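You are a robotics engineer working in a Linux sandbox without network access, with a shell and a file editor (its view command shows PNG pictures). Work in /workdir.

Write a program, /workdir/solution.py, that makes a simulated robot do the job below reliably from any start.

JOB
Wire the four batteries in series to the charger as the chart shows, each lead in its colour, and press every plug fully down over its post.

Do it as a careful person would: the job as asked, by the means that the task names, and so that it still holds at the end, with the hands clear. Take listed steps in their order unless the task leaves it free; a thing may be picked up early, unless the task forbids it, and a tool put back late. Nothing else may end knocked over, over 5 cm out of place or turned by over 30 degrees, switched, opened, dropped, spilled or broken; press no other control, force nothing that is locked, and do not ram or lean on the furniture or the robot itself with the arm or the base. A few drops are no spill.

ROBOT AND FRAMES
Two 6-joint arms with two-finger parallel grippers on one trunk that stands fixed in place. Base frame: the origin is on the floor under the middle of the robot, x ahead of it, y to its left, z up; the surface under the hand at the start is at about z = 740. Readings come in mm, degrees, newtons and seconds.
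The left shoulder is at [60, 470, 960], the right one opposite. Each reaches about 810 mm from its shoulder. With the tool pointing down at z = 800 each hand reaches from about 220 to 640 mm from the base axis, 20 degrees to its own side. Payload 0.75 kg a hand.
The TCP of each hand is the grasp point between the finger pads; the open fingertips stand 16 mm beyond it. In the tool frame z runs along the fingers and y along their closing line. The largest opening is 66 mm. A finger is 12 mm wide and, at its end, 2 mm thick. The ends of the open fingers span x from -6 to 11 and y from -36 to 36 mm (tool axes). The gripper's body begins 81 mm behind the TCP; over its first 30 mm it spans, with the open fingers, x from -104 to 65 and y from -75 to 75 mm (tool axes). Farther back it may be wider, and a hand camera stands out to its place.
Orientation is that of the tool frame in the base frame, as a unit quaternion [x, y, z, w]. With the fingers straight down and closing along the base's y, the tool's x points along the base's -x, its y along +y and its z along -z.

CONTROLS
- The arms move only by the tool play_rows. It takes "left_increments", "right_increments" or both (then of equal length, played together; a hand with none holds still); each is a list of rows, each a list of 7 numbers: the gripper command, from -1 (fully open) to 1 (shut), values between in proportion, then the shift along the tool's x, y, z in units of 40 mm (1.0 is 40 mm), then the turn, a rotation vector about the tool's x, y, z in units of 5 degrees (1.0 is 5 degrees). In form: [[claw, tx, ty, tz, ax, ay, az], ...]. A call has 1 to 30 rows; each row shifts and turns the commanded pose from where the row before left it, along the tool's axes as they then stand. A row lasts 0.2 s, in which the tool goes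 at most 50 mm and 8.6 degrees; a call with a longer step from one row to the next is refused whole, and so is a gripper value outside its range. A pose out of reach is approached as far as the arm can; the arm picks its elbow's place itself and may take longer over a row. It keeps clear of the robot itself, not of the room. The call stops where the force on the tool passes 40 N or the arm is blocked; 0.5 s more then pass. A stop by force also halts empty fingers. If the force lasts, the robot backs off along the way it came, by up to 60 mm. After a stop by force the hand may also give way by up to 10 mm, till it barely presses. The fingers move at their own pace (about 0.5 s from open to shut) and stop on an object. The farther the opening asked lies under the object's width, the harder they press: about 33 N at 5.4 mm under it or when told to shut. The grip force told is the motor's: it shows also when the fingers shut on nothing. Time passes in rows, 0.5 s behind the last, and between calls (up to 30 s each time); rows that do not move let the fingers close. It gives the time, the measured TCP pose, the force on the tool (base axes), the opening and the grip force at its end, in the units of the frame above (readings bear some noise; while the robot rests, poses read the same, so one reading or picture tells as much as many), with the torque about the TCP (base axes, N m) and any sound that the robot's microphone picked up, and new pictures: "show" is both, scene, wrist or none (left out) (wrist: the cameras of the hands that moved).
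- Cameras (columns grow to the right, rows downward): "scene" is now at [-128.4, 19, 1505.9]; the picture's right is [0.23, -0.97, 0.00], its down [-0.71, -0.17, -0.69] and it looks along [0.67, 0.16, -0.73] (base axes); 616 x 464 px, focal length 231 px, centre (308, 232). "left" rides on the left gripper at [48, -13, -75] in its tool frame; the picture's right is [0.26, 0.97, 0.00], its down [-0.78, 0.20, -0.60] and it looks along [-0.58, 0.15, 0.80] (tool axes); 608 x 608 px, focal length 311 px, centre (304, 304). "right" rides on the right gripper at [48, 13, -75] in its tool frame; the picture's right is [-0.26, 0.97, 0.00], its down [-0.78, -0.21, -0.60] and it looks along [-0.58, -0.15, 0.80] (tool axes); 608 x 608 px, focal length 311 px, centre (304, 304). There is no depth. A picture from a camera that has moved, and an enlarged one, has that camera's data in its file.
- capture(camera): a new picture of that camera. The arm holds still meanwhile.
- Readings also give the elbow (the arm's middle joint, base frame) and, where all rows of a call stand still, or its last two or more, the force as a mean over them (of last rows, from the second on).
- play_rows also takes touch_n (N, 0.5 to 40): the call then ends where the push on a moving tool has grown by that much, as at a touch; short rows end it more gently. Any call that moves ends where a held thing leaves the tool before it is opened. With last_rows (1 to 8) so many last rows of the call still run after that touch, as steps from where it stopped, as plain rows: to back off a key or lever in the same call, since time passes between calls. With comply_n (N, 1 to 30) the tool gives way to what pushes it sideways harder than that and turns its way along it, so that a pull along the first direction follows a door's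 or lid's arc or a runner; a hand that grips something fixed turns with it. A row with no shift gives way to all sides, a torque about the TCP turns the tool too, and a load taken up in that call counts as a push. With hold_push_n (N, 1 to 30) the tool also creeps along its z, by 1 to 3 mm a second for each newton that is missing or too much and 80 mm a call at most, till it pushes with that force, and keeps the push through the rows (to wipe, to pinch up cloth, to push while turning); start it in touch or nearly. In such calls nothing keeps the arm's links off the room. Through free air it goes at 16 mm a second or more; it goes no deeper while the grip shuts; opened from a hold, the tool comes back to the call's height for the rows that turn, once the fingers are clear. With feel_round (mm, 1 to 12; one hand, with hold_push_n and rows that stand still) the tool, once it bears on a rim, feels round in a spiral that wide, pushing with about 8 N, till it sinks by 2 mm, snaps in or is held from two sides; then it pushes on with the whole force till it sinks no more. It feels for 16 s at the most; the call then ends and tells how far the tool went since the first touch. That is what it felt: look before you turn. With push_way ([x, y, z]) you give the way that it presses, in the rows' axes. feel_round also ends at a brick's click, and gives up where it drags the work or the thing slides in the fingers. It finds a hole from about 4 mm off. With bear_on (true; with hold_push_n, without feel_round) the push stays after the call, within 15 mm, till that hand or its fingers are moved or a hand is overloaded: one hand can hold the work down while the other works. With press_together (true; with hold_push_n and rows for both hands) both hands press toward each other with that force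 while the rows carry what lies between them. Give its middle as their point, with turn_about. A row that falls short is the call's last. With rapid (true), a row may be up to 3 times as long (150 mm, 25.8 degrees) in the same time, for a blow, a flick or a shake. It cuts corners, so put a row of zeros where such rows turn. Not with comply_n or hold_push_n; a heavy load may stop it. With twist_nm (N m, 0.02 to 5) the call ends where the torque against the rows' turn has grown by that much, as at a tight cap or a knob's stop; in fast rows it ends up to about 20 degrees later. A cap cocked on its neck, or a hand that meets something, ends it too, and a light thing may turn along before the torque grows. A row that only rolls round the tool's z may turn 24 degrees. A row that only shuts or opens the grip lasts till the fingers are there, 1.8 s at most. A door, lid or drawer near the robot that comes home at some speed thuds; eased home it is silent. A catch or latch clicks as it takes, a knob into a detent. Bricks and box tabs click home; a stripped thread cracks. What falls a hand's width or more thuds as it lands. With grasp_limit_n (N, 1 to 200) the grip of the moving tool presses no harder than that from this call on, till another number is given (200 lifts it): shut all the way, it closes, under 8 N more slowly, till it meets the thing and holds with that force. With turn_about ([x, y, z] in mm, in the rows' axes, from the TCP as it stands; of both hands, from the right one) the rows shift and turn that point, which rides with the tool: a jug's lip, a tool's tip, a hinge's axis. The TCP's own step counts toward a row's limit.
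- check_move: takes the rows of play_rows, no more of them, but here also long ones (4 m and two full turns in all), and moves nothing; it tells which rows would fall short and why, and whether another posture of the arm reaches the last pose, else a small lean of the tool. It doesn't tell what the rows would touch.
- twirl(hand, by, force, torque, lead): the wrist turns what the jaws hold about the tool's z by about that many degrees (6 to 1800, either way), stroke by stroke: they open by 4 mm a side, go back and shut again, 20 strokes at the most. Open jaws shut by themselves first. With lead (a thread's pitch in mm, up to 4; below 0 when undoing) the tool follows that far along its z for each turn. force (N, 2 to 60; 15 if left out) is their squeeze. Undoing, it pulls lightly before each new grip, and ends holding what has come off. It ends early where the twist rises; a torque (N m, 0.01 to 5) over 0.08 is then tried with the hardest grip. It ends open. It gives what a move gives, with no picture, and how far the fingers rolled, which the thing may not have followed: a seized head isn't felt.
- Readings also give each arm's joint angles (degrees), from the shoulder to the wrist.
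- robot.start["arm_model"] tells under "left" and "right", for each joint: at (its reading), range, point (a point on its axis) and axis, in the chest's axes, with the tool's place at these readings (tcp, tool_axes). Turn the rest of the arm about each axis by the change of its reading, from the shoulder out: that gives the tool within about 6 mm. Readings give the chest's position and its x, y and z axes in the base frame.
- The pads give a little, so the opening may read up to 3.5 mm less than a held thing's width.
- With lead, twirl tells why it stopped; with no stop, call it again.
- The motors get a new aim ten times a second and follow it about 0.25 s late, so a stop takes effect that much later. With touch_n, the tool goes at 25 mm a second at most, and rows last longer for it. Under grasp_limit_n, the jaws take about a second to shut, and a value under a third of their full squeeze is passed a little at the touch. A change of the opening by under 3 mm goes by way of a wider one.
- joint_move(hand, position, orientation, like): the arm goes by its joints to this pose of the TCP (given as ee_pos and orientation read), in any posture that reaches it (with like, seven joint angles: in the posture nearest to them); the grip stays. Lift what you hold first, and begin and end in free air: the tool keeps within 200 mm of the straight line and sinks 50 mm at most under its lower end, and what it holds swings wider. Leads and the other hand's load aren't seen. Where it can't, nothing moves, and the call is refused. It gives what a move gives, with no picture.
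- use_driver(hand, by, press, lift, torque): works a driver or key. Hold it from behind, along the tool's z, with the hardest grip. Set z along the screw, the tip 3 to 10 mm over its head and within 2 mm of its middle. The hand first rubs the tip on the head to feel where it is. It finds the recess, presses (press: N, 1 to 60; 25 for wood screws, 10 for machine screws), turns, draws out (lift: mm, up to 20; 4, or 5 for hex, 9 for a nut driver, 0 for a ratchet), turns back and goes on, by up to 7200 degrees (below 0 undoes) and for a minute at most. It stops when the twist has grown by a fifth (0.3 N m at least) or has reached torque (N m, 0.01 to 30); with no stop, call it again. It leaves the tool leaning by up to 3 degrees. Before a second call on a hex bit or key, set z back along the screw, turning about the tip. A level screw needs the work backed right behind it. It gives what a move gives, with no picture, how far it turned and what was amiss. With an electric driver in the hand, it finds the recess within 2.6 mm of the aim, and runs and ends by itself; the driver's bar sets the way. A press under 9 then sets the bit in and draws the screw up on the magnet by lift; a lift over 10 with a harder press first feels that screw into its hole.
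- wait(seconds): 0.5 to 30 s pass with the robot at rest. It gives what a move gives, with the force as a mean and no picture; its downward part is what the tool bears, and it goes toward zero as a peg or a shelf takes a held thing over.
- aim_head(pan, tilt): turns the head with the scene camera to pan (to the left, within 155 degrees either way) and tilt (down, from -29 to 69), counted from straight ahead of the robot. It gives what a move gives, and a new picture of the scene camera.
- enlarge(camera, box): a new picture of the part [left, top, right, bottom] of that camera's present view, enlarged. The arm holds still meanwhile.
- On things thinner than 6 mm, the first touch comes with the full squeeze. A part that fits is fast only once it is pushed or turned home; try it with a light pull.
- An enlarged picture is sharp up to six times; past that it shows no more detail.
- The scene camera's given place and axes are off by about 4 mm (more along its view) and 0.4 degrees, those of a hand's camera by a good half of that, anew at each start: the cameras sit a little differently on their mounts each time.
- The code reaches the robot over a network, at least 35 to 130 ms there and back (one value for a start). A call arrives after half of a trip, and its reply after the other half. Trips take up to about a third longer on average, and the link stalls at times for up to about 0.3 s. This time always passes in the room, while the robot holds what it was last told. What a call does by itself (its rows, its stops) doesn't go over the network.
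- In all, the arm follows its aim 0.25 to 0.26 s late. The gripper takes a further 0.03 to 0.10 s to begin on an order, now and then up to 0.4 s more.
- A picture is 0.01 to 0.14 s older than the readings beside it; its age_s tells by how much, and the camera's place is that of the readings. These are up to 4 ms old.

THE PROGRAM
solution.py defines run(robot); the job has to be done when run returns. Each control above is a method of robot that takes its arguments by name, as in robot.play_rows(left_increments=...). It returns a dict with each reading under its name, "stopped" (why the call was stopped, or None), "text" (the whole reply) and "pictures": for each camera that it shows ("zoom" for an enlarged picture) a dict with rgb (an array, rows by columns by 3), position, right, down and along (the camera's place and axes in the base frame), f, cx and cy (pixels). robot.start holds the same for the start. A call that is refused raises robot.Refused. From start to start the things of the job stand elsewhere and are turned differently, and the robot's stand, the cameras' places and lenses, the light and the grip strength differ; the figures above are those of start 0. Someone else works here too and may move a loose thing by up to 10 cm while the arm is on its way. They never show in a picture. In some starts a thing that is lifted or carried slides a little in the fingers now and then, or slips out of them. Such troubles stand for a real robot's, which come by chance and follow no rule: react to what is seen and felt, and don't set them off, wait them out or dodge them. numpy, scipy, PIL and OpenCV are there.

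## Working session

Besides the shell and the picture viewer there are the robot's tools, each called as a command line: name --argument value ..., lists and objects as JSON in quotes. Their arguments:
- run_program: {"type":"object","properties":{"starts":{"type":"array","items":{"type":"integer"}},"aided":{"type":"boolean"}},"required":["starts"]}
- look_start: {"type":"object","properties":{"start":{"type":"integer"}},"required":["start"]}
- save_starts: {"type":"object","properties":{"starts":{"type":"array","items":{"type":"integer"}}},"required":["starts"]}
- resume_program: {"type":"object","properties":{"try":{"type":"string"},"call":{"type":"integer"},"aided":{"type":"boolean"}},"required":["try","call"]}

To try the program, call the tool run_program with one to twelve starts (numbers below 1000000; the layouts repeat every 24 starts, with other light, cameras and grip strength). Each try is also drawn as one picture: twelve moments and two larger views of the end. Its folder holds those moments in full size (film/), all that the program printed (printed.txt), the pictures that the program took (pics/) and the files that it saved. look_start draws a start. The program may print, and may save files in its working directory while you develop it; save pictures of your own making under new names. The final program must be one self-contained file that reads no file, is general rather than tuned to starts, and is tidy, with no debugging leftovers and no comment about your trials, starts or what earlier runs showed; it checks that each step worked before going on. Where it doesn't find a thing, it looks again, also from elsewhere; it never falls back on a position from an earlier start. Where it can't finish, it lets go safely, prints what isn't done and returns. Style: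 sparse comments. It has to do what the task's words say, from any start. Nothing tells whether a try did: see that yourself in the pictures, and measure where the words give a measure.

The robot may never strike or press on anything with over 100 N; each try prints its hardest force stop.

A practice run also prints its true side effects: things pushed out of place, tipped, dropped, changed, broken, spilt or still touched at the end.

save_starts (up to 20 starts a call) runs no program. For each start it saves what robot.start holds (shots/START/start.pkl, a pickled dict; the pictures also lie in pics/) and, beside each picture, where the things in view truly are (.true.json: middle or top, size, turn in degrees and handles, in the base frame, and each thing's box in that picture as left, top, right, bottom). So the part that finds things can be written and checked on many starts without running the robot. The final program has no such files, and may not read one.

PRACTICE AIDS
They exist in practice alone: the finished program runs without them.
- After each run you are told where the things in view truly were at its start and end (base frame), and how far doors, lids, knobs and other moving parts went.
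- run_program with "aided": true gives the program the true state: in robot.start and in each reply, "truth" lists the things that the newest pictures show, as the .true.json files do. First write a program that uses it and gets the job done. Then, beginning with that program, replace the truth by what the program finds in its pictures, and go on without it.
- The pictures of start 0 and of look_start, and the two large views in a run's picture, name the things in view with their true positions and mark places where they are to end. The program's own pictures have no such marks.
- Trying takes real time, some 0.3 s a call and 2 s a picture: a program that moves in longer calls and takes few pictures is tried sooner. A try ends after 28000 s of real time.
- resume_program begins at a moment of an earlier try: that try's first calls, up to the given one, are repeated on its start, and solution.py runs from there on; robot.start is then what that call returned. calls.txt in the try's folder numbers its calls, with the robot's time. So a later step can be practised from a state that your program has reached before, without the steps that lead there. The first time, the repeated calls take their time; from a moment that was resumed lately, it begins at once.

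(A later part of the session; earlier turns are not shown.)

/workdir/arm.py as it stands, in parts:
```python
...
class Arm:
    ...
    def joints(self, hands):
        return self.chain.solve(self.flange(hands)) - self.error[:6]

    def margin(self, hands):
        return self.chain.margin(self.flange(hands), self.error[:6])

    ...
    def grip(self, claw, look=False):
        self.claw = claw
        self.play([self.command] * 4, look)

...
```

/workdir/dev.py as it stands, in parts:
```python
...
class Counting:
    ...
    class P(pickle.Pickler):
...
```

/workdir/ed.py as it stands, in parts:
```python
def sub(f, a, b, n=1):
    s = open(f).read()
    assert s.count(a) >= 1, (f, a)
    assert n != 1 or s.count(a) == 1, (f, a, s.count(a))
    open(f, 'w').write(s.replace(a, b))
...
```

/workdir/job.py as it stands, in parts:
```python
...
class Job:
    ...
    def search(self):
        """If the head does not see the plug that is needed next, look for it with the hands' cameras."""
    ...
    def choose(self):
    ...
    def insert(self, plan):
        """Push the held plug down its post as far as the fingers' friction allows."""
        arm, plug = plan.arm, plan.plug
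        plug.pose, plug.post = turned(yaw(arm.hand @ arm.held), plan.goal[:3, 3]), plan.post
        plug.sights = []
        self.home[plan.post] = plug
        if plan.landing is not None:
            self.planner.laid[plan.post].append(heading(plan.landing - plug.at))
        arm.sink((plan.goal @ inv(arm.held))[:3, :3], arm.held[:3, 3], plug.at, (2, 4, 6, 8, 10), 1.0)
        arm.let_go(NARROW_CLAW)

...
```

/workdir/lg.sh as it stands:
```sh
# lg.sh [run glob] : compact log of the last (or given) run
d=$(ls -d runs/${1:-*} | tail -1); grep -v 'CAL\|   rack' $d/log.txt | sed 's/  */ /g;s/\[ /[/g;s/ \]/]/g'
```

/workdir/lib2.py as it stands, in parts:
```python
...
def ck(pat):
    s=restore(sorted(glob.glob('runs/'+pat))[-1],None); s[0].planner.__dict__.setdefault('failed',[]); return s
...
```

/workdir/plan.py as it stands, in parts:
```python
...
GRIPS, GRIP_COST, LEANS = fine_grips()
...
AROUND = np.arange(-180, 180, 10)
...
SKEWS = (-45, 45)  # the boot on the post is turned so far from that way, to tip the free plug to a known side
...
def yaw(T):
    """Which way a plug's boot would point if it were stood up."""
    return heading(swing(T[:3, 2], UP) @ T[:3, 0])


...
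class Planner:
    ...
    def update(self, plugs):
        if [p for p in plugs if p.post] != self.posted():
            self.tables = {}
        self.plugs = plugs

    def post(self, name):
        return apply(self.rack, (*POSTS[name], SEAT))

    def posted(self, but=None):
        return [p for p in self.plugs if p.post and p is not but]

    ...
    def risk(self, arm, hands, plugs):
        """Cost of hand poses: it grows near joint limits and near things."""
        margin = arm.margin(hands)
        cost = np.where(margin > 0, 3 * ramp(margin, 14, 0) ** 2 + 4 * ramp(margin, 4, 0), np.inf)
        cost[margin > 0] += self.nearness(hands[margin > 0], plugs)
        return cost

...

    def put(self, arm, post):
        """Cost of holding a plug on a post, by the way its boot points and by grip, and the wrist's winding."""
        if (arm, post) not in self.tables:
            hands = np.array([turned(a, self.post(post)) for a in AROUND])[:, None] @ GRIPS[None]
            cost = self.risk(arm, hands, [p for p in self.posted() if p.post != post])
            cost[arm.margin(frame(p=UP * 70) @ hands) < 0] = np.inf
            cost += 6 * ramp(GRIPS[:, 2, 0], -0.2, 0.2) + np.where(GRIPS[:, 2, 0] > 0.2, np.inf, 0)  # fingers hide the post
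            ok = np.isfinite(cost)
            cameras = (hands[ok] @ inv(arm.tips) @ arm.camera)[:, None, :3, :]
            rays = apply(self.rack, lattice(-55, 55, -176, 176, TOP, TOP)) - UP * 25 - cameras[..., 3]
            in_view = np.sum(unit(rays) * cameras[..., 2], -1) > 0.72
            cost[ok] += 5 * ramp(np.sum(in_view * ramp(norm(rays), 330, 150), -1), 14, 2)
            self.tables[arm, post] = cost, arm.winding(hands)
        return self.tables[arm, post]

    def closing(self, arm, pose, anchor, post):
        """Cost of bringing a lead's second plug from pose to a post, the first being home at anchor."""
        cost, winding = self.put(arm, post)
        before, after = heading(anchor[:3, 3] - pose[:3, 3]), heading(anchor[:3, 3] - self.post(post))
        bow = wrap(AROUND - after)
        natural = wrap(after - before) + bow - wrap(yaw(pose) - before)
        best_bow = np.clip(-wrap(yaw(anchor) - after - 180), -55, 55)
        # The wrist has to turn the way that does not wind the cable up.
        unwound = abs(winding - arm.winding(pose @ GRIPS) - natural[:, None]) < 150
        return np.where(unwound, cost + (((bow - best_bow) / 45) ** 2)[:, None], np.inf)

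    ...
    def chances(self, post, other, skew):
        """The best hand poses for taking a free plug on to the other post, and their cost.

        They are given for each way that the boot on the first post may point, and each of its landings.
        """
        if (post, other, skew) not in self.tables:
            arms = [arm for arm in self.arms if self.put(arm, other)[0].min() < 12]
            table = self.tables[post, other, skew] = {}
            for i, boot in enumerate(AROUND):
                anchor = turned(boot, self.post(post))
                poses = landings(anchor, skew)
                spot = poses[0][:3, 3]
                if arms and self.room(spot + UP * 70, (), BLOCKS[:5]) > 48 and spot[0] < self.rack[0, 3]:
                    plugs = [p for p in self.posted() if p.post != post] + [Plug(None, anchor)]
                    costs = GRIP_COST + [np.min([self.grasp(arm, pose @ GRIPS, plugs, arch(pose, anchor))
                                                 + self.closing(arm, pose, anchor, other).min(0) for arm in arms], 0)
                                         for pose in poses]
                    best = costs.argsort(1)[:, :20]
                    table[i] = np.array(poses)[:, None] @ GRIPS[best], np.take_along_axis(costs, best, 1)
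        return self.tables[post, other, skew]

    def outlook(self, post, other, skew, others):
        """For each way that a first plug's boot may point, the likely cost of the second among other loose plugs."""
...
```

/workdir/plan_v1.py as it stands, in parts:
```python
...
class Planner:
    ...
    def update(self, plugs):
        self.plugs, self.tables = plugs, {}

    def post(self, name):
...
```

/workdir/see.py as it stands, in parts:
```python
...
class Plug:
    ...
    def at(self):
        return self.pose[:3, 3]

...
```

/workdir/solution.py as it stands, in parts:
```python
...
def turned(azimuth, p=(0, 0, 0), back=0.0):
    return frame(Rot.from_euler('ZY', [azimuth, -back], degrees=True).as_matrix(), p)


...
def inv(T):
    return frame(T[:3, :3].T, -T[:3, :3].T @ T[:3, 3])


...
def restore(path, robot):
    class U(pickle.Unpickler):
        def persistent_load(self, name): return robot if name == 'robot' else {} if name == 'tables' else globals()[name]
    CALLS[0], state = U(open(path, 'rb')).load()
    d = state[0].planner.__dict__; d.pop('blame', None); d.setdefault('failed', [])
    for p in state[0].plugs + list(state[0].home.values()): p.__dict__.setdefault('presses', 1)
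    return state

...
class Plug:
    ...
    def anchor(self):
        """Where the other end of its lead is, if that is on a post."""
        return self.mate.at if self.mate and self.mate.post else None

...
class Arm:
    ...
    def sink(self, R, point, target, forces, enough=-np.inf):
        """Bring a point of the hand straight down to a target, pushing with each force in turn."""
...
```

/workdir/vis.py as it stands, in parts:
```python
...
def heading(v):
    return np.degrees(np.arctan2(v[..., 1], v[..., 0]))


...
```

```bash
cd /workdir && cat t38.py t39.py lib2.py; ls runs/048_start42/ck_* | head -50 | tr '\n' ' '; sh lg.sh 048_start42 | grep -v 'proud\|sink\|tips\|held' | cut -c1-200 | sed -n '175,300p'
```

```text
exec(open('lib2.py').read())
def log(*a): print('   ',*a)
for pat in sys.argv[1:]:
    job=ck(pat)[0]; job.shaken=0
    for p in job.plugs: p.lead=None; p.mate=None
    pair_up(job.bench,job.plugs)
    job.planner.tables={}
    t=time.time(); p=job.choose()
    print(pat,'%.0fs'%(time.time()-t),p.caught,p.arm.side,p.plug.colour,p.plug.at.round(),p.plug.post,'->',p.post or p.goal[:3,3].round(),'boot %.0f'%yaw(p.goal),'' if p.landing is None else 'lay %.0f'%heading(p.landing-p.goal[:3,3]),'cost %.1f'%p.cost, 'az %.0f tilt %.0f' % (heading(-p.grip[:3, 0]), np.degrees(np.arcsin(-p.grip[2, 0]))), p.grip[:3,3], 'route', [T[:3,3].round() for T in p.route(shifted(p.plug.pose@p.grip,35*UP),inv(p.grip))[:3]])
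exec(open('lib2.py').read())
def show(job,plan,held):
    turns=np.arange(-48,49,8); hands=np.array([plan.goal@turned(a) for a in turns])@inv(held); arm=plan.arm
    P=job.planner.posted(plan.plug)
    for a,h in zip(turns,hands): print(a,'margin %.1f'%arm.margin(h),arm.joints(h).round(),'tips %.1f body %.1f'%tuple(job.planner.room(apply(h,X),P).min() for X in (TIPS,BODY)))
def mk(held,p,z):
    return frame(swing(held[:3,2],unit(z))@held[:3,:3],p)
job=ck('043_start24/ck_0129_plan*')[0]; plan=job.choose()
show(job,plan,mk(inv(plan.grip),[0.8,-0.1,11.7],[-53.2,1.5,-21.2]))
job,plan=ck('043_start27/ck_0219_mount*')
show(job,plan,mk(plan.arm.held,[11.4,-0.1,14.8],[-50.2,.2,-27.6]))
import glob,sys,os
os.chdir('/workdir')
exec(''.join(open(f).read() for f in 'vis.py dev.py model.py see.py kin.py arm.py plan.py job.py'.split()))
from mont import mont
def ck(pat):
    s=restore(sorted(glob.glob('runs/'+pat))[-1],None); s[0].planner.__dict__.setdefault('failed',[]); return s
def crop(view,T,size=220,R=38):
    x,y=view.project(T[:3,3]); r=R*view.scale(T[:3,3]); k=size/(2*r)
    M=np.array([[k,0,size/2-k*x],[0,k,size/2-k*y]])
    im=cv2.warpAffine(np.clip(view.rgb[:,:,::-1]**0.75*175,0,255).astype(np.uint8),M,(size,size),flags=cv2.INTER_CUBIC)
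    f=lambda P:(view.project(apply(T,P))@M[:,:2].T+M[:,2]).astype(np.int32)
    cv2.polylines(im,[f(lathe([(11,15)]))],True,(255,0,0),1)
    cv2.polylines(im,[f(lathe([(11,-15)]))],True,(0,160,0),1)
    cv2.polylines(im,[f([[11,0,-3],[21,0,-3]])],False,(255,0,255),2)
    return im
runs/048_start42/ck_0006_plan.pkl runs/048_start42/ck_0015_mount.pkl runs/048_start42/ck_0035_step.pkl runs/048_start42/ck_0040_plan.pkl runs/048_start42/ck_0047_mount.pkl runs/048_start42/ck_0065_step.pkl runs/048_start42/ck_0069_plan.pkl runs/048_start42/ck_0077_mount.pkl runs/048_start42/ck_0102_step.pkl runs/048_start42/ck_0106_plan.pkl runs/048_start42/ck_0113_mount.pkl runs/048_start42/ck_0133_step.pkl runs/048_start42/ck_0138_plan.pkl runs/048_start42/ck_0146_mount.pkl runs/048_start42/ck_0170_step.pkl runs/048_start42/ck_0174_plan.pkl runs/048_start42/ck_0182_mount.pkl runs/048_start42/ck_0188_step.pkl runs/048_start42/ck_0191_plan.pkl runs/048_start42/ck_0202_step.pkl runs/048_start42/ck_0205_plan.pkl runs/048_start42/ck_0216_step.pkl runs/048_start42/ck_0219_plan.pkl runs/048_start42/ck_0234_step.pkl runs/048_start42/ck_0237_plan.pkl runs/048_start42/ck_0249_step.pkl runs/048_start42/ck_0254_plan.pkl runs/048_start42/ck_0263_mount.pkl runs/048_start42/ck_0297_step.pkl runs/048_start42/ck_0301_plan.pkl runs/048_start42/ck_0310_mount.pkl runs/048_start42/ck_0329_step.pkl runs/048_start42/ck_0333_plan.pkl runs/048_start42/ck_0341_mount.pkl runs/048_start42/ck_0362_step.pkl runs/048_start42/ck_0366_plan.pkl runs/048_start42/ck_0373_mount.pkl runs/048_start42/ck_0404_step.pkl runs/048_start42/ck_0408_plan.pkl runs/048_start42/ck_0416_mount.pkl runs/048_start42/ck_0451_step.pkl  301 survey r[518 396]0.80/3~0.9 r[443 190]0.77/2~0.9 y[399 243]0.80/1~1.0 y[352 27]0.78/0~1.0
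 301 route room 38 n 58
 301 PLAN left yellow p[351.9 27.2 755.1] tilt 0 boot 74/-0 -> 1 - boot -170 lay -125 cost 5.7 grip az 160 tilt 35 [-43. 59. 69. -47. 57. 109.]
 303 inspect 0.80 p[357.4 27.8 754.1] tilt 0 boot 75/0 off [5.5 0.6 -1.]
 304 near 28 81/98 p[351.9 27.2 755.1] tilt 1 boot 78/1 miss [-6.9 1.9 -28.3] F [-6.5 5.3 2.6] 
 305 near 0 88/112 p[351.9 27.2 755.1] tilt 1 boot 81/-1 miss [0.1 0. 0.9] F [0.8 -1. 3.1] 
 306 width 20.9
 307 adapt 0 0.0
 310 foot [-15.4 -1.5 40.] lean [-0.2 0.1] F [9.1 -8. -2.9]
 311 foot [-2.9 -0.6 29.6] lean [1.1 -0.6] F [-7.3 7. -0.4]
 312 foot [-1. 0. 22.8] lean [-1.6 -0.1] F [0.6 -1.6 2.9]
 313 foot [-1.7 -0.7 17.6] lean [-0.8 0.4] F [-8.3 6.5 -0.2]
 314 foot [0.1 -0.1 9.8] lean [2.6 0.5] F [-8. 7.4 5.4]
 322 posted 1 - [-0.4 -0.1 0.] lean [0.5 -0.5] 89/105 core 1.00
 327 press [-2.3 0.3 -0.2] F [-9.4 6.9 27.]
 333 survey r[518 396]0.79/3~0.9 r[443 190]0.77/2~0.9 y[413 29]0.71/90~1.0
 333 FREE 1 - D 149 az -134 p[413.2 29.1 751.] tilt 90 boot 101/-11 top rel -35 share 0.71 link 0.96
 333 route room 53 n 38
 333 PLAN left yellow p[413.2 29.1 751.] tilt 90 boot 101/-11 -> 2 + boot -150 cost 4.1 grip az 80 tilt 50 [-65. 64. 65. 48. 55. 71.]
 335 inspect 0.72 p[418.1 28.4 755.] tilt 90 boot 101/-9 off [4.9 -0.7 4.]
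 336 near 28 73/103 p[413.2 29.1 751.] tilt 88 boot 101/-8 miss [7.5 -2.1 -24.] F [-4.3 8.5 2.8] 
 337 near 0 94/131 p[413.2 29.1 751.] tilt 88 boot 101/-4 miss [0.2 -1.1 -0.4] F [-4.7 8.8 3.6] 
 338 width 20.7
 339 adapt -8 1.7
 341 foot [5.7 -0.5 70.3] lean [-0.1 -1.4] F [-9.8 5. 0.1]
 342 foot [1.6 0.7 32.2] lean [0.5 -0.2] F [13.8 -7.1 -1.4]
 343 foot [1.1 0.1 27.2] lean [0.4 -0.] F [1.3 -0.4 2.6]
 344 foot [0.9 0.4 19.7] lean [-0.2 0.6] F [2.6 -1.5 2.8]
 345 foot [-0.4 -0.1 10.] lean [0.8 -1.1] F [-14.9 7.8 3.9]
 352 TRAILS [-1.2 2.2 -12.6] [2.6 -2.3 -5.3]
 354 posted 2 + [-0.6 0.5 0.3] lean [0.8 -1.7] 104/136 core 1.00
 360 press [-0.5 1. 0.1] F [12.1 -7. 27.2]
 366 survey r[518 396]0.80/3~0.9 r[443 190]0.77/2~0.9
 366 route room 63 n 44
 366 PLAN left red p[518.3 396. 755.6] tilt 3 boot -107/-2 -> charger + boot -180 lay -135 cost 5.7 grip az 160 tilt 25 [-19. 47. 91. 40. 42. -106.]
 367 inspect 0.78 p[520.5 392.9 752.4] tilt 1 boot -108/1 off [2.2 -3. -3.1]
 368 near 28 81/96 p[518.3 396. 755.2] tilt 1 boot -108/1 miss [0.1 2.6 -25.2] F [-5.9 0.9 3.5] 
 369 near 0 87/114 p[518.3 396. 755.2] tilt 1 boot -108/1 miss [2.5 1.3 -0.2] F [-6.2 1.4 3.5] 
 370 width 21.0
 371 adapt 0 0.0
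 373 foot [-14.8 -1.3 38.7] lean [-7.6 0.6] F [-1.6 -0.2 3.]
 374 foot [-2.3 0.7 28.6] lean [-0.5 -1.5] F [-11.3 4. -0.8]
 375 foot [1.7 1.2 23.1] lean [0.3 -0.4] F [-10. 3.6 0.]
 376 foot [3.2 -0.5 20.6] lean [0. 0.4] F [11.5 -3.6 -0.8]
 377 foot [-2.8 2.6 26.3] lean [0.2 -0.3] F [12.4 -5.4 -3.5]
 378 foot [0.3 -2.1 25.2] lean [-0.3 -0.2] F [-8.6 4.2 0.3]
 379 foot [0.5 -0.3 19.7] lean [-0.2 0.1] F [0.6 -0.6 3.]
 380 foot [1. -1.5 10.9] lean [-0.4 0.3] F [3. 0.4 5.5]
 389 posted charger + [0. 0. 0.] lean [0. -0.] 20/55 core 1.00
 394 press [3.3 3.4 7.3] F [-4.3 3.5 34.7]
 397 posted charger + [1.8 -0.4 10.] lean [-7.5 1.8] 23/44 core 1.00
 402 press [-1.9 0.7 -0.] F [-15.4 5.7 31.2]
 408 survey r[438 142]0.74/90~0.9
 408 FREE charger + D 149 az -145 p[437.6 142.3 751.] tilt 90 boot 99/-0 top rel -26 share 0.74 link 0.95
 408 route room 53 n 38
 408 PLAN left red p[437.6 142.3 751.] tilt 90 boot 99/-0 -> 1 + boot -170 cost 4.0 grip az 90 tilt 50 [-56. 51. 92. 63. 41. 59.]
 410 inspect 0.75 p[441.7 141.3 754.4] tilt 90 boot 99/-1 off [4.1 -1. 3.4]
 411 near 28 79/102 p[437.6 142.3 751.] tilt 89 boot 99/3 miss [8.8 -1. -26.7] F [-3.8 5.4 3.4] 
 412 near 0 99/132 p[437.6 142.3 751.] tilt 88 boot 99/4 miss [1.2 -1.6 0.5] F [-3.2 5. 3.5] 
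 413 width 20.6
 414 adapt -8 3.2
 416 foot [4.6 -2.2 69.8] lean [-0.4 -0.3] F [-6.8 2.4 0.7]
 417 foot [1.3 1.8 33.7] lean [-0.1 -0.9] F [2.6 -0.6 3.5]
 418 foot [0.6 0.9 22.1] lean [-0. -1.6] F [-4.7 1.9 2.6]
 419 foot [0.7 -0.1 18.5] lean [-0.2 -1.] F [-14.1 3.6 1.2]
 420 foot [0.6 -0.5 13.2] lean [0.1 1.1] F [-16.2 6.7 5.9]
 421 foot [-1.6 1.5 23.5] lean [1. -1.] F [18. -4.8 -3.6]
 422 foot [-2. -1. 19.9] lean [0.1 -0.1] F [-14.6 3.8 0.]
 423 foot [0.9 0.2 18.3] lean [-0.2 -0.3] F [-4.5 1.3 1.7]
 424 foot [0.9 -0.4 13.2] lean [-0.1 1.1] F [-1.7 2.8 8.7]
 425 foot [0.4 1.1 26.5] lean [0.8 -0.1] F [2. -0.3 -5.3]
 426 foot [1.6 1.9 24.] lean [-0.2 -1.1] F [18.1 -4.8 -2.9]
 427 foot [0.5 -1.1 13.5] lean [-0.1 0.6] F [0.4 1.6 4.]
 428 foot [0.6 -0.3 13.] lean [0.3 0.6] F [-4.8 2.9 10.7]
 429 foot [1.1 -3.6 27.] lean [0.4 0.6] F [2.6 -1.1 -5.7]
 430 foot [1.5 -1. 24.1] lean [-0.3 -1.1] F [-14.7 3.9 0.6]
 431 foot [2.8 1.4 16.4] lean [0.4 -1.5] F [0.8 0.4 2.7]
 432 foot [2.1 -0.3 13.] lean [2.8 -0.8] F [5.9 0.5 8.5]
 433 foot [-2.4 1.7 26.4] lean [-0.3 -0.2] F [15.6 -4.7 -4.]
 434 foot [-2.4 0.7 24.5] lean [-0.1 0.] F [1. 0.2 3.8]
 435 foot [-4. 0.6 17.6] lean [-0.6 -0.2] F [-12.8 3.1 0.5]
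 436 foot [-0.7 -0. 10.3] lean [-0.4 -0.9] F [-15. 4.8 3.2]
 444 posted 1 + [-0.3 1. 0.4] lean [-2.8 5.5] 66/97 core 1.00
 449 press [-0.5 -0.4 0.5] F [-1.9 0. 31.2]
 455 survey
```

```bash
cd /workdir && cat > t40.py <<'E'
exec(open('lib2.py').read())
def log(*a): print('   ',*a)
for pat in sys.argv[1:]:
    job=ck(pat)[0]; job.shaken=0
    job.planner.tables={}; job.planner.failed=[]
    t=time.time(); p=job.choose()
    print(pat,'%.0fs'%(time.time()-t),p.arm.side,p.plug.colour,p.plug.at.round(),'->',p.post or p.goal[:3,3].round(),'boot %.0f'%yaw(p.goal),'cost %.1f'%p.cost, 'az %.0f tilt %.0f' % (heading(-p.grip[:3, 0]), np.degrees(np.arcsin(-p.grip[2, 0]))), 'margin',p.arm.margin(p.goal@p.grip), p.arm.joints(p.goal@p.grip).round(), p.arm.error)
    for a in job.arms: print(a.side,a.local[:3,3],a.error)
E
python3 t40.py '048_start42/ck_0174_plan*' '048_start42/ck_0191_plan*' '048_start42/ck_0205_plan*'; grep 'CAL left' runs/048_start42/log.txt | head -8
```

```text
      second 13.9 stand 12.2
       route room 32 n 16
048_start42/ck_0174_plan* 4s right yellow [385. -40. 751.] -> [368. -46. 759.] boot 30 cost 12.2 az 100 tilt 65 margin 19.90765595064287 [  41.   60.   69.   46.   59. -118.] [-1.2 -0.1 -0.1  4.3  3.5 -0.1 16.7 -1.6  0.7 -0.7 -1.3 -0.3]
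left [ 5.7 -2.  -2.7] [-0.6  0.1 -0.1  3.1 -1.2 -0.2  0.3 -4.  -1.6 -0.  -0.4  0.4]
right [0. 0. 0.] [-1.2 -0.1 -0.1  4.3  3.5 -0.1 16.7 -1.6  0.7 -0.7 -1.3 -0.3]
      second inf stand 15.1
       route room 22 n 15
048_start42/ck_0191_plan* 3s left yellow [385. -52. 751.] -> [368. -46. 759.] boot 50 cost 15.1 az 170 tilt 55 margin 0.29852169833925757 [-47.  80.  25. -39.  80. 100.] [-0.6  0.1 -0.1  3.1 -1.2 -0.2  0.3 -4.  -1.6 -0.  -0.4  0.4]
left [0. 0. 0.] [-0.6  0.1 -0.1  3.1 -1.2 -0.2  0.3 -4.  -1.6 -0.  -0.4  0.4]
right [0. 0. 0.] [-1.2 -0.1 -0.1  4.3  3.5 -0.1 16.7 -1.6  0.7 -0.7 -1.3 -0.3]
      second inf stand 14.5
       route room 22 n 15
048_start42/ck_0205_plan* 3s left yellow [386. -54. 751.] -> [368. -46. 759.] boot 50 cost 14.5 az 170 tilt 55 margin 0.29852169833925757 [-47.  80.  25. -39.  80. 100.] [-0.6  0.1 -0.1  3.1 -1.2 -0.2  0.3 -4.  -1.6 -0.  -0.4  0.4]
left [0. 0. 0.] [-0.6  0.1 -0.1  3.1 -1.2 -0.2  0.3 -4.  -1.6 -0.  -0.4  0.4]
right [0. 0. 0.] [-1.2 -0.1 -0.1  4.3  3.5 -0.1 16.7 -1.6  0.7 -0.7 -1.3 -0.3]
   6    CAL left [-52.  30.  60.   0.  91. -52.] [ 7.8 -5.  -3.3  0.9 -3.4 -0.4] 4 [0. 0. 0. 0. 0. 0. 0. 0. 0. 0. 0. 0.]
 264    CAL left [-49.  77.  19.  40.  35. -52.] [-2.3 -2.7  2.2 -0.7  0.7 -0.8] 3 [-0.6  0.1 -0.1  3.1 -1.2 -0.2  0.3 -4.  -1.6 -0.  -0.4  0.4]
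 265    CAL left [-49.  76.  25.  47.  32. -59.] [-1.8 -0.7  1.5  0.6 -0.5  0.7] 3 [-1.1  0.1  0.   2.9 -1.4 -0.6  2.2 -1.7 -0.9 -0.7 -0.2  0.4]
 266    CAL left [-48.  72.  32.  41.  25. -53.] [-1.6 -0.5  1.2 -0.  -0.6 -0.3] 1 [-1.1  0.1  0.   2.9 -1.4 -0.6  2.2 -1.7 -0.9 -0.7 -0.2  0.4]
 267    CAL left [-47.  72.  28.  36.  28. -47.] [ 0.8 -0.6  0.  -0.3  0.6 -0.3] 2 [-1.1  0.1  0.   3.  -1.5 -0.6  1.5 -1.4 -1.  -0.7 -0.3  0.4]
 268    CAL left [-49.  74.  28.  47.  31. -59.] [-0.7 -0.6  0.4  0.8 -0.3  0.9] 4 [-1.1  0.1  0.   3.  -1.5 -0.6  1.5 -1.4 -1.  -0.7 -0.3  0.4]
 269    CAL left [-48.  74.  30.  44.  27. -56.] [-0.9  0.   0.9  0.  -0.5 -0.1] 1 [-1.1  0.1  0.   3.  -1.5 -0.6  1.5 -1.4 -1.  -0.7 -0.3  0.4]
 270    CAL left [-48.  73.  28.  37.  28. -48.] [-0.1 -0.4  0.3 -0.2 -0.  -0.5] 1 [-1.1  0.1  0.   3.  -1.5 -0.6  1.5 -1.4 -1.  -0.7 -0.3  0.4]
```

```bash
cd /workdir && sh lg.sh 048_start25 | grep -v 'proud\|sink\|tips' | cut -c1-200 | grep -B22 -A6 'RETRY'; sh lg.sh 048_start40 | grep -i 'charger -' | cut -c1-160 | head -30; grep -c CLEAR runs/048*/log.txt
```

```text
 247 adapt -8 0.8
 249 held [9.1 -0.6 17.1] [-46.9 1.1 -32.9] 0.59 
 249 foot [-6.4 1.2 58.2] lean [1.1 -1.] F [-15.1 7.4 -0.3]
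 250 held [8.8 -0.4 18.4] [-45. 0. -35.4] 0.70 
 250 foot [-3.4 2.2 26.7] lean [-1.3 -3.8] F [-1.9 0.1 1.9]
 251 held [8.7 -0.3 18.5] [-45.1 0.5 -35.4] 0.72 
 251 foot [-0.7 0. 16.1] lean [0.9 -0.2] F [16.3 -8.9 -4.6]
 252 held [8.7 -0.4 18.4] [-45.4 0.5 -35.] 0.69 
 252 foot [-0.1 -0.6 17.1] lean [0.4 -0.5] F [-15.4 6.8 2.4]
 253 held [8.8 -0.3 18.4] [-45.9 0.9 -34.3] 0.73 
 253 foot [1. -1.8 12.4] lean [0.7 0.3] F [4.2 0. 7.4]
 254 held [9.1 -0.4 18.2] [-46.9 0.8 -33.] 0.64 TURNED 16
 254 foot [-1.9 1.8 21.5] lean [1.6 -2.] F [12.8 -7.2 -5.]
 254 adapt -16 1.6
 255 held [9.1 -0.4 18.2] [-46.5 0.7 -33.4] 0.62 TURNED 30
 255 foot [-0.7 -0.6 24.3] lean [-0.4 0.2] F [15.7 -7.7 -4.]
 255 adapt -24 4.7
 256 held [9.1 -0.5 17.9] [-47.2 0.7 -32.5] 0.65 
 256 foot [-0.2 -1.2 17.7] lean [0.1 -0.9] F [16.2 -8.9 -4.6]
 257 held [9.1 -0.4 18.] [-47.4 0.9 -32.2] 0.76 TURNED 41
 257 foot [-0.2 -0.7 7.3] lean [0.7 -0.] F [0.8 0. 5.4]
 257 margin -3.5191927534986234 [-37. 55. 65. -28. 3. 27.] 5/8
 257 RETRY the left arm cannot go that way
 266 survey r[408 153]0.79/3~0.9 r[491 355]0.78/4~0.9 y[408 7]0.65/90~1.0
 266 FREE 1 - D 169 az -130 p[408.3 6.9 751.] tilt 90 boot 75/35 top rel -64 share 0.65 link 0.95
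 266 route room 52 n 38
 266 PLAN left yellow p[408.3 6.9 751.] tilt 90 boot 75/35 -> 2 + boot 160 cost 6.6 grip az 120 tilt 50 [-65. 59. 75. 58. 37. 83.]
 268 inspect 0.71 p[405.6 8.2 747.4] tilt 90 boot 73/33 off [-2.7 1.2 -3.6]
 269 near 28 72/102 p[408.3 6.9 751.] tilt 89 boot 73/32 miss [2.6 0.7 -25.1] F [-2.3 5.5 3.2] 
 40 PLAN right black p[482.4 -295.9 751.] tilt 90 boot 36/4 -> charger - boot 140 cost 4.2 grip az -90 tilt 50 [5. 61. 70. 37. 73. 41.]
 60 posted charger - [1. 0.7 2.6] lean [-2.4 -3.7] 56/101 core 1.00
 71 proud charger - 0.8 [0.1 -1.3 0.3] [19.2 34.] core 0.99
 107 proud charger - 0.8 [0.1 -1.4 0.3] [19.3 34.] core 0.99
 107 PLAN right black p[563.2 -240. 850.] tilt 0 boot 143/0 -> charger - boot 143 cost 0.3 grip az -20 tilt 25 [16. 61. 41. 24. 86. -107.]
 111 posted charger - [0. 0. 0.] lean [0. 0.] 18/51 core 0.98
 123 proud charger - -0.7 [-0.7 -1.1 -0.5] [18.2 34.] core 0.99
 181 proud charger - -0.7 [-0.7 -1.1 -0.5] [18.2 34.] core 0.99
 230 proud charger - -0.7 [-0.7 -1.1 -0.5] [18.2 34.] core 0.99
 265 proud charger - -0.7 [-0.7 -1.1 -0.5] [18.2 34.] core 0.99
 297 proud charger - -0.7 [-0.7 -1.1 -0.5] [18.2 34.] core 0.99
 334 proud charger - -0.7 [-0.7 -1.1 -0.5] [18.2 34.] core 0.99
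 366 proud charger - -0.7 [-0.7 -1.1 -0.5] [18.2 34.] core 0.99
 397 proud charger - -0.7 [-0.7 -1.1 -0.5] [18.2 34.] core 0.99
runs/048_start25/log.txt:0
runs/048_start40/log.txt:0
runs/048_start42/log.txt:0
runs/048_start48/log.txt:0
runs/048_start71/log.txt:0
```

```bash
cd /workdir && for f in plan job arm see; do cp $f.py ${f}_v6.py; done; cp solution.py ok_048.py; cat ed.py; python3 - <<'E'
from ed import *
sub('plan.py','''        if [p for p in plugs if p.post] != self.posted():
            self.tables = {}
        self.plugs = plugs
''','''        self.plugs, self.tables = plugs, {}
''')
sub('plan.py','''    def put(self, arm, post):
        """Cost of holding a plug on a post, by the way its boot points and by grip, and the wrist's winding."""
        if (arm, post) not in self.tables:
            hands = np.array([turned(a, self.post(post)) for a in AROUND])[:, None] @ GRIPS[None]
            cost = self.risk(arm, hands, [p for p in self.posted() if p.post != post])
''','''    def put(self, arm, post, after=None):
        """Cost of holding a plug on a post, by the way its boot points and by grip, and the wrist's winding.

        after is a post that will have its plug by then.
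        """
        if (arm, post, after) not in self.tables:
            hands = np.array([turned(a, self.post(post)) for a in AROUND])[:, None] @ GRIPS[None]
            coming = [Plug(None, turned(180, self.post(after)))] if after else []
            cost = self.risk(arm, hands, [p for p in self.posted() if p.post not in (post, after)] + coming)
''')
sub('plan.py','''            self.tables[arm, post] = cost, arm.winding(hands)
        return self.tables[arm, post]
''','''            self.tables[arm, post, after] = cost, arm.winding(hands)
        return self.tables[arm, post, after]
''')
sub('plan.py','''    def closing(self, arm, pose, anchor, post):
        """Cost of bringing a lead's second plug from pose to a post, the first being home at anchor."""
        cost, winding = self.put(arm, post)
''','''    def closing(self, arm, pose, anchor, post, after=None):
        """Cost of bringing a lead's second plug from pose to a post, the first being home at anchor."""
        cost, winding = self.put(arm, post, after)
''')
sub('plan.py','self.put(arm, other)[0].min() < 12]','self.put(arm, other, post)[0].min() < 12]')
sub('plan.py','self.closing(arm, pose, anchor, other).min(0)','self.closing(arm, pose, anchor, other, post).min(0)')
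sub('job.py','''        arm.sink((plan.goal @ inv(arm.held))[:3, :3],''','''        arm.sink((plug.pose @ inv(arm.held))[:3, :3],''')
E
cat > t41.py <<'E'
exec(open('lib2.py').read())
import re
def log(*a): pass
for d in sys.argv[1:]:
  for run in sorted(glob.glob('runs/'+d)):
    L=open(run+'/log.txt').read()
    for f in sorted(glob.glob(run+'/ck_*_plan.pkl')):
        n=int(f.split('ck_')[1][:4])
        job=restore(f,None)[0]; job.shaken=0; job.planner.tables={}
        m=re.search(r'^ *%d PLAN (\w+) (\w+) .*?-> (.*?) grip (az \S+ tilt \S+)'%n,L,re.M)
        t=time.time()
        try: p=job.choose()
        except Exception as e: print(run[5:],n,'FAIL',e); continue
        print(run[5:],n,'%2.0fs'%(time.time()-t),p.arm.side[0],p.post or p.goal[:3,3].round(),'boot %.0f'%yaw(p.goal),'' if p.landing is None else 'lay %.0f'%heading(p.landing-p.goal[:3,3]),'cost %.1f'%p.cost, 'az %.0f tilt %.0f' % (heading(-p.grip[:3, 0]), np.degrees(np.arcsin(-p.grip[2, 0]))),' | WAS',m and (m[1][0]+' '+m[3]+' '+m[4]),flush=True)
E
(python3 t41.py '048_start2*' '048_start40' > a.txt &) ; python3 t41.py 048_start42 048_start48 > b.txt; sleep 20; cat a.txt b.txt
```

```text
def sub(f, a, b, n=1):
    s = open(f).read()
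    assert s.count(a) >= 1, (f, a)
    assert n != 1 or s.count(a) == 1, (f, a, s.count(a))
    open(f, 'w').write(s.replace(a, b))
def cut(f, a, b, new):
    s = open(f).read()
    i = s.index(a); j = s.index(b, i) if b else len(s)
    open(f, 'w').write(s[:i] + new + s[j:])
048_start25 6 11s r 4 - boot -90 lay -135 cost 4.3 az 180 tilt 30  | WAS r 4 - boot -90 lay -135 cost 4.3 az 180 tilt 30
048_start25 40  2s r charger - boot 140  cost 3.8 az -80 tilt 50  | WAS r charger - boot 140  cost 3.8 az -80 tilt 50
048_start25 69  4s r 3 - boot -100 lay -145 cost 5.3 az 180 tilt 30  | WAS r 3 - boot -100 lay -145 cost 5.3 az 180 tilt 30
048_start25 102  1s r 4 + boot -150  cost 5.0 az -120 tilt 50  | WAS r 4 + boot -150  cost 5.0 az -120 tilt 50
048_start25 142  5s r 2 - boot -100 lay -145 cost 9.1 az 160 tilt 35  | WAS r 2 - boot -180 lay -135 cost 8.8 az -150 tilt 35
048_start25 177  4s r [369. -45. 758.] boot 30  cost 10.2 az 100 tilt 50  | WAS l 3 + boot -160  cost 5.8 az 100 tilt 55
048_start25 211  6s l 1 - boot -170 lay -125 cost 6.0 az 170 tilt 40  | WAS l 1 - boot -170 lay -125 cost 5.7 az 170 tilt 40
048_start25 241  1s l 2 + boot -160  cost 4.3 az 80 tilt 50  | WAS l 2 + boot -150  cost 4.1 az 80 tilt 50
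048_start25 266  1s l 2 + boot 160  cost 6.6 az 120 tilt 50  | WAS l 2 + boot 160  cost 6.6 az 120 tilt 50
048_start25 304  6s l charger + boot -130 lay -175 cost 7.0 az 10 tilt 30  | WAS l charger + boot -180 lay -135 cost 6.5 az 160 tilt 25
048_start25 334  1s l 1 + boot -180  cost 5.1 az 90 tilt 50  | WAS l 1 + boot -180  cost 4.2 az 90 tilt 50
048_start40 6 10s r 4 - boot -70 lay -115 cost 5.2 az 180 tilt 30  | WAS r 4 - boot -70 lay -115 cost 5.2 az 180 tilt 30
048_start40 40  2s r charger - boot 140  cost 4.2 az -90 tilt 50  | WAS r charger - boot 140  cost 4.2 az -90 tilt 50
048_start40 71  4s r 3 - boot -100 lay -145 cost 4.8 az 180 tilt 30  | WAS r 3 - boot -100 lay -145 cost 4.8 az 180 tilt 30
048_start40 107  2s r charger - boot 143  cost 0.3 az -20 tilt 30  | WAS r charger - boot 143  cost 0.3 az -20 tilt 25
048_start40 123  1s r 4 + boot -170  cost 6.0 az -100 tilt 50  | WAS r 4 + boot -170  cost 6.0 az -100 tilt 50
048_start40 181  5s r 2 - boot -100 lay -145 cost 8.6 az 150 tilt 35  | WAS r 2 - boot -100 lay -145 cost 8.6 az 150 tilt 35
048_start40 230  1s r 3 + boot 170  cost 7.3 az -90 tilt 50  | WAS r 3 + boot 170  cost 7.3 az -90 tilt 50
048_start40 265  8s l 1 - boot -180 lay -135 cost 6.4 az 180 tilt 30  | WAS l 1 - boot -170 lay -125 cost 5.8 az 160 tilt 35
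048_start40 297  1s l 2 + boot -170  cost 4.8 az 90 tilt 55  | WAS l 2 + boot -160  cost 4.0 az 90 tilt 50
048_start40 334  6s l charger + boot -130 lay -175 cost 7.2 az 20 tilt 30  | WAS l charger + boot -180 lay -135 cost 5.6 az 160 tilt 25
048_start40 366  1s l 1 + boot 170  cost 5.2 az 100 tilt 50  | WAS l 1 + boot -180  cost 4.1 az 100 tilt 50
048_start42 6 12s r 4 - boot -70 lay -115 cost 6.2 az 180 tilt 30  | WAS r 4 - boot -70 lay -115 cost 6.2 az 180 tilt 30
048_start42 40  2s r charger - boot 150  cost 4.6 az -90 tilt 50  | WAS r charger - boot 140  cost 4.6 az -90 tilt 50
048_start42 69  4s r 3 - boot -100 lay -145 cost 4.7 az 180 tilt 30  | WAS r 3 - boot -100 lay -145 cost 4.7 az 180 tilt 30
048_start42 106  1s r 4 + boot -160  cost 7.2 az -100 tilt 50  | WAS r 4 + boot -160  cost 7.3 az -110 tilt 50
048_start42 138  5s l 2 - boot -100 lay -145 cost 12.8 az 70 tilt 30  | WAS r 2 - boot -180 lay -135 cost 10.2 az -150 tilt 35
048_start42 174  4s r [368. -46. 759.] boot 30  cost 12.2 az 100 tilt 65  | WAS l 3 + boot -160  cost 7.2 az 100 tilt 60
048_start42 191  4s l [368. -46. 759.] boot 50  cost 15.1 az 170 tilt 55  | WAS l 3 + boot 160  cost 7.2 az 170 tilt 55
048_start42 205  4s l [368. -46. 759.] boot 50  cost 16.5 az 170 tilt 55  | WAS l 3 + boot 160  cost 8.7 az 170 tilt 55
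048_start42 219  4s r [368. -46. 759.] boot 10  cost 12.7 az 160 tilt 55  | WAS r [368.5 -45.5 758.9] boot 10  cost 12.7 az 160 tilt 55
048_start42 237  4s r [368. -46. 759.] boot 10  cost 13.2 az 160 tilt 55  | WAS r [368.5 -45.5 758.9] boot 10  cost 13.2 az 160 tilt 55
048_start42 254  4s r [356. -18. 759.] boot -0  cost 19.5 az 150 tilt 55  | WAS l 3 + boot -180  cost 14.4 az 150 tilt 60
048_start42 301  5s l 1 - boot -170 lay -125 cost 6.4 az 160 tilt 35  | WAS l 1 - boot -170 lay -125 cost 5.7 az 160 tilt 35
048_start42 333  1s l 2 + boot -160  cost 4.8 az 80 tilt 55  | WAS l 2 + boot -150  cost 4.1 az 80 tilt 50
048_start42 366  5s l charger + boot -130 lay -175 cost 7.4 az 20 tilt 30  | WAS l charger + boot -180 lay -135 cost 5.7 az 160 tilt 25
048_start42 408  1s l 1 + boot -180  cost 4.9 az 90 tilt 50  | WAS l 1 + boot -170  cost 4.0 az 90 tilt 50
048_start48 6 11s r 4 - boot -80 lay -125 cost 4.7 az 180 tilt 30  | WAS r 4 - boot -80 lay -125 cost 4.7 az 180 tilt 30
048_start48 40  2s r charger - boot 140  cost 3.9 az -80 tilt 50  | WAS r charger - boot 140  cost 3.9 az -80 tilt 50
048_start48 70  6s r [345. -50. 756.] boot -90 lay -90 cost 3.3 az 70 tilt 30  | WAS r [345. -50. 756.] boot -90 lay -90 cost 3.3 az 70 tilt 30
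048_start48 89  4s r 3 - boot -90 lay -135 cost 6.3 az 180 tilt 25  | WAS r 3 - boot -90 lay -135 cost 6.3 az 180 tilt 25
048_start48 122  1s r 4 + boot -180  cost 2.6 az 180 tilt 50  | WAS r 4 + boot -180  cost 2.6 az 180 tilt 50
048_start48 157  4s l 2 - boot -90 lay -135 cost 11.4 az -0 tilt 35  | WAS l 2 - boot -90 lay -135 cost 11.4 az -0 tilt 35
048_start48 194  1s r 3 + boot 130  cost 6.1 az -120 tilt 50  | WAS r 3 + boot 130  cost 6.1 az -120 tilt 50
048_start48 227  8s l [420.   0. 759.] boot 110 lay 110 cost 9.6 az 90 tilt -60  | WAS l [420.    0.  758.9] boot 110 lay 110 cost 9.6 az 90 tilt -60
048_start48 244  6s l 1 - boot -170 lay -125 cost 10.1 az 100 tilt 55  | WAS l 1 - boot -170 lay -125 cost 9.6 az 100 tilt 55
048_start48 280  1s l 2 + boot -180  cost 3.0 az 160 tilt 50  | WAS l 2 + boot -180  cost 2.9 az 160 tilt 50
048_start48 312  5s l charger + boot -130 lay -175 cost 7.0 az 10 tilt 30  | WAS l charger + boot -180 lay -135 cost 6.4 az 160 tilt 25
048_start48 344  1s l 1 + boot -180  cost 4.7 az 90 tilt 50  | WAS l 1 + boot -180  cost 3.9 az 90 tilt 50
```

```bash
cd /workdir && grep -h 'PLAN.*-> charger + ' runs/0[34]*/log.txt | sed 's/.*-> //' | awk '{print $4,$6,"az",$11}' | sort | uniq -c | sort -rn | head -20; echo; grep -h 'PLAN.*-> 2 - ' runs/0[34]*/log.txt | sed 's/ *[0-9]* PLAN \(\w*\).*-> /\1 /' | awk '{print $1,$5,$7}' | sort | uniq -c | sort -rn | head; grep -H 'FREE charger +' runs/0[34]*/log.txt | sed 's/  */ /g' | cut -c1-150 | tail -40
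```

```text
     17 -180 -135 az 160
      2 -130 -175 az 10
      1 60 105 az 180
      1 170 -145 az 170
      1 167 1.6 az 35
      1 -150 165 az 90

      9 left -100 -145
      7 right -100 -145
      6 left -90 -135
      4 right -180 -135
      1 left 170 -145
      1 left -180 -135
      1 left -110 -155
      1 left -105 0.1
runs/033_start52/log.txt: 393 FREE charger + D 144 az 109 p[513.6 360.7 755.5] tilt 3 boot -51/1 top rel 97 share 0.78 link 0.67
runs/034_start53/log.txt: 324 FREE charger + D 157 az -165 p[397.4 189.1 751. ] tilt 90 boot -21/9 top rel 55 share 0.72 link 0.91
runs/034_start53/log.txt: 342 FREE charger + D 159 az -165 p[396.6 186.7 751. ] tilt 90 boot -26/56 top rel 49 share 0.77 link 0.96
runs/034_start53/log.txt: 359 FREE charger + D 147 az -161 p[410.2 182.3 751. ] tilt 90 boot 126/88 top rel 20 share 0.72 link 0.96
runs/035_start62/log.txt: 451 FREE charger + D 164 az -155 p[406.7 148.8 751. ] tilt 90 boot 94/14 top rel -21 share 0.71 link 0.95
runs/035_start62/log.txt: 466 FREE charger + D 164 az -155 p[406.8 148.7 751. ] tilt 90 boot 93/13 top rel -22 share 0.73 link 0.95
runs/036_start56/log.txt: 331 FREE charger + D 157 az -146 p[432.4 140. 751. ] tilt 90 boot 98/-2 top rel -26 share 0.73 link 0.94
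runs/036_start58/log.txt: 292 FREE charger + D 157 az -148 p[428.1 140.2 751. ] tilt 90 boot 100/0 top rel -22 share 0.76 link 0.95
runs/036_start86/log.txt: 311 FREE charger + D 157 az -147 p[413.3 143.4 751. ] tilt 90 boot 100/0 top rel -23 share 0.74 link 0.96
runs/038_start105/log.txt: 315 FREE charger + D 152 az -149 p[431.8 138.5 751. ] tilt 90 boot 76/16 top rel -45 share 0.69 link 0.95
runs/038_start108/log.txt: 348 FREE charger + D 158 az -145 p[424.5 142.7 751. ] tilt 90 boot 97/-3 top rel -27 share 0.70 link 0.92
runs/038_start109/log.txt: 305 FREE charger + D 154 az -146 p[427.3 140.3 751. ] tilt 90 boot 101/1 top rel -24 share 0.76 link 0.94
runs/038_start118/log.txt: 316 FREE charger + D 165 az -150 p[411.3 140.7 751. ] tilt 90 boot 91/69 top rel -29 share 0.70 link 0.96
runs/043_start24/log.txt: 438 FREE charger + D 165 az -146 p[408.9 137.4 751. ] tilt 90 boot 98/8 top rel -26 share 0.78 link 0.96
runs/043_start24/log.txt: 451 FREE charger + D 185 az -153 p[381.7 144.6 751. ] tilt 90 boot 53/7 top rel -64 share 0.73 link 0.97
runs/043_start27/log.txt: 409 FREE charger + D 156 az -143 p[432.7 129. 751. ] tilt 90 boot 104/4 top rel -22 share 0.78 link 0.95
runs/043_start293/log.txt: 321 FREE charger + D 155 az -146 p[423.5 134.7 751. ] tilt 90 boot 98/-1 top rel -25 share 0.75 link 0.94
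runs/043_start41/log.txt: 312 FREE charger + D 155 az -145 p[420.9 141.5 751. ] tilt 90 boot 84/-6 top rel -41 share 0.73 link 0.95
runs/043_start67/log.txt: 334 FREE charger + D 148 az -144 p[431.6 140.8 751. ] tilt 90 boot 82/12 top rel -44 share 0.73 link 0.96
runs/048_start25/log.txt: 334 FREE charger + D 154 az -146 p[433.2 141.6 751. ] tilt 90 boot 95/-5 top rel -29 share 0.73 link 0.94
runs/048_start40/log.txt: 366 FREE charger + D 161 az -149 p[424.6 146.6 751. ] tilt 90 boot 95/5 top rel -26 share 0.73 link 0.93
runs/048_start42/log.txt: 408 FREE charger + D 149 az -145 p[437.6 142.3 751. ] tilt 90 boot 99/-0 top rel -26 share 0.74 link 0.95
runs/048_start48/log.txt: 344 FREE charger + D 157 az -146 p[431.7 130.8 751. ] tilt 90 boot 97/-3 top rel -28 share 0.70 link 0.95
runs/048_start71/log.txt: 390 FREE charger + D 153 az -145 p[432.6 138.9 751. ] tilt 90 boot 120/20 top rel -5 share 0.73 link 0.97
```

```bash
cd /workdir && cat > t42.py <<'E'
exec(open('lib2.py').read())
def log(*a): pass
np.set_printoptions(linewidth=250)
job=ck(sys.argv[1])[0]; P=job.planner; P.tables={}
post,other=sys.argv[2:4]
print(AROUND)
for skew in SKEWS:
    print(skew,'new',np.minimum(P.outlook(post,other,skew,[]),99))
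P.tables={}
old=P.put
P.put=lambda arm,post,after=None: old(arm,post)
for skew in SKEWS:
    print(skew,'old',np.minimum(P.outlook(post,other,skew,[]),99))
E
python3 t42.py '048_start42/ck_0366_plan*' 'charger +' '1 +';python3 t42.py '048_start42/ck_0138_plan*' '2 -' '3 +'
```

```text
[-180 -170 -160 -150 -140 -130 -120 -110 -100  -90  -80  -70  -60  -50  -40  -30  -20  -10    0   10   20   30   40   50   60   70   80   90  100  110  120  130  140  150  160  170]
-45 new [ 7.2  7.2 99.  99.  99.  99.  99.  99.  99.  99.  99.  99.  99.  99.  99.  99.  99.  99.  99.  99.  99.  99.  99.  99.  12.1 11.4 14.8 15.3 15.3 15.3 15.3 15.3 15.  12.2 10.3  8.4]
45 new [11.   8.   6.9  6.8  6.8  7.1  8.2 10.3 13.1 99.  99.  99.  99.  99.  99.  99.  99.  99.  99.  99.  99.  99.  99.  99.  99.  99.  99.  99.  99.  99.  99.   9.7 10.  11.8 13.3 12.9]
-45 old [ 5.4  6.  99.  99.  99.  99.  99.  99.  99.  99.  99.  99.  99.  99.  99.  99.  99.  99.  99.  99.  99.  99.  99.  99.  10.8 10.1 14.5 15.3 15.3 15.3 15.3 15.3 14.  10.8  8.8  7.1]
45 old [11.   8.   6.9  6.8  6.8  7.1  8.2 10.3 12.9 99.  99.  99.  99.  99.  99.  99.  99.  99.  99.  99.  99.  99.  99.  99.  99.  99.  99.  99.  99.  99.  99.   9.7 10.  11.8 13.3 12.9]
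[-180 -170 -160 -150 -140 -130 -120 -110 -100  -90  -80  -70  -60  -50  -40  -30  -20  -10    0   10   20   30   40   50   60   70   80   90  100  110  120  130  140  150  160  170]
-45 new [14.4 15.  15.2 15.3 99.  99.  99.  99.  99.  99.  99.  99.  99.  99.  99.  99.  99.  99.  99.  99.  99.  99.  99.  99.  99.  99.  15.3 15.3 15.3 15.3 15.3 15.3 15.2 15.  15.  14.4]
45 new [15.3 15.3 15.3 15.  14.6 13.8 12.5 10.8  9.6 10.7 14.7 99.  99.  99.  99.  99.  99.  99.  99.  99.  99.  99.  99.  99.  99.  99.  99.  99.  99.  99.  99.  99.  99.  15.3 15.3 15.3]
-45 old [ 8.5 11.3 13.8 15.3 99.  99.  99.  99.  99.  99.  99.  99.  99.  99.  99.  99.  99.  99.  99.  99.  99.  99.  99.  99.  99.  99.  14.4 13.9 15.3 15.3 15.3 15.1 14.1 13.1 11.8  8.9]
45 old [13.8 14.4 14.9 14.6 13.8 13.3 12.4 10.8  9.6 10.7 14.7 99.  99.  99.  99.  99.  99.  99.  99.  99.  99.  99.  99.  99.  99.  99.  99.  99.  99.  99.  99.  99.  99.  15.3 15.3 13.9]
```

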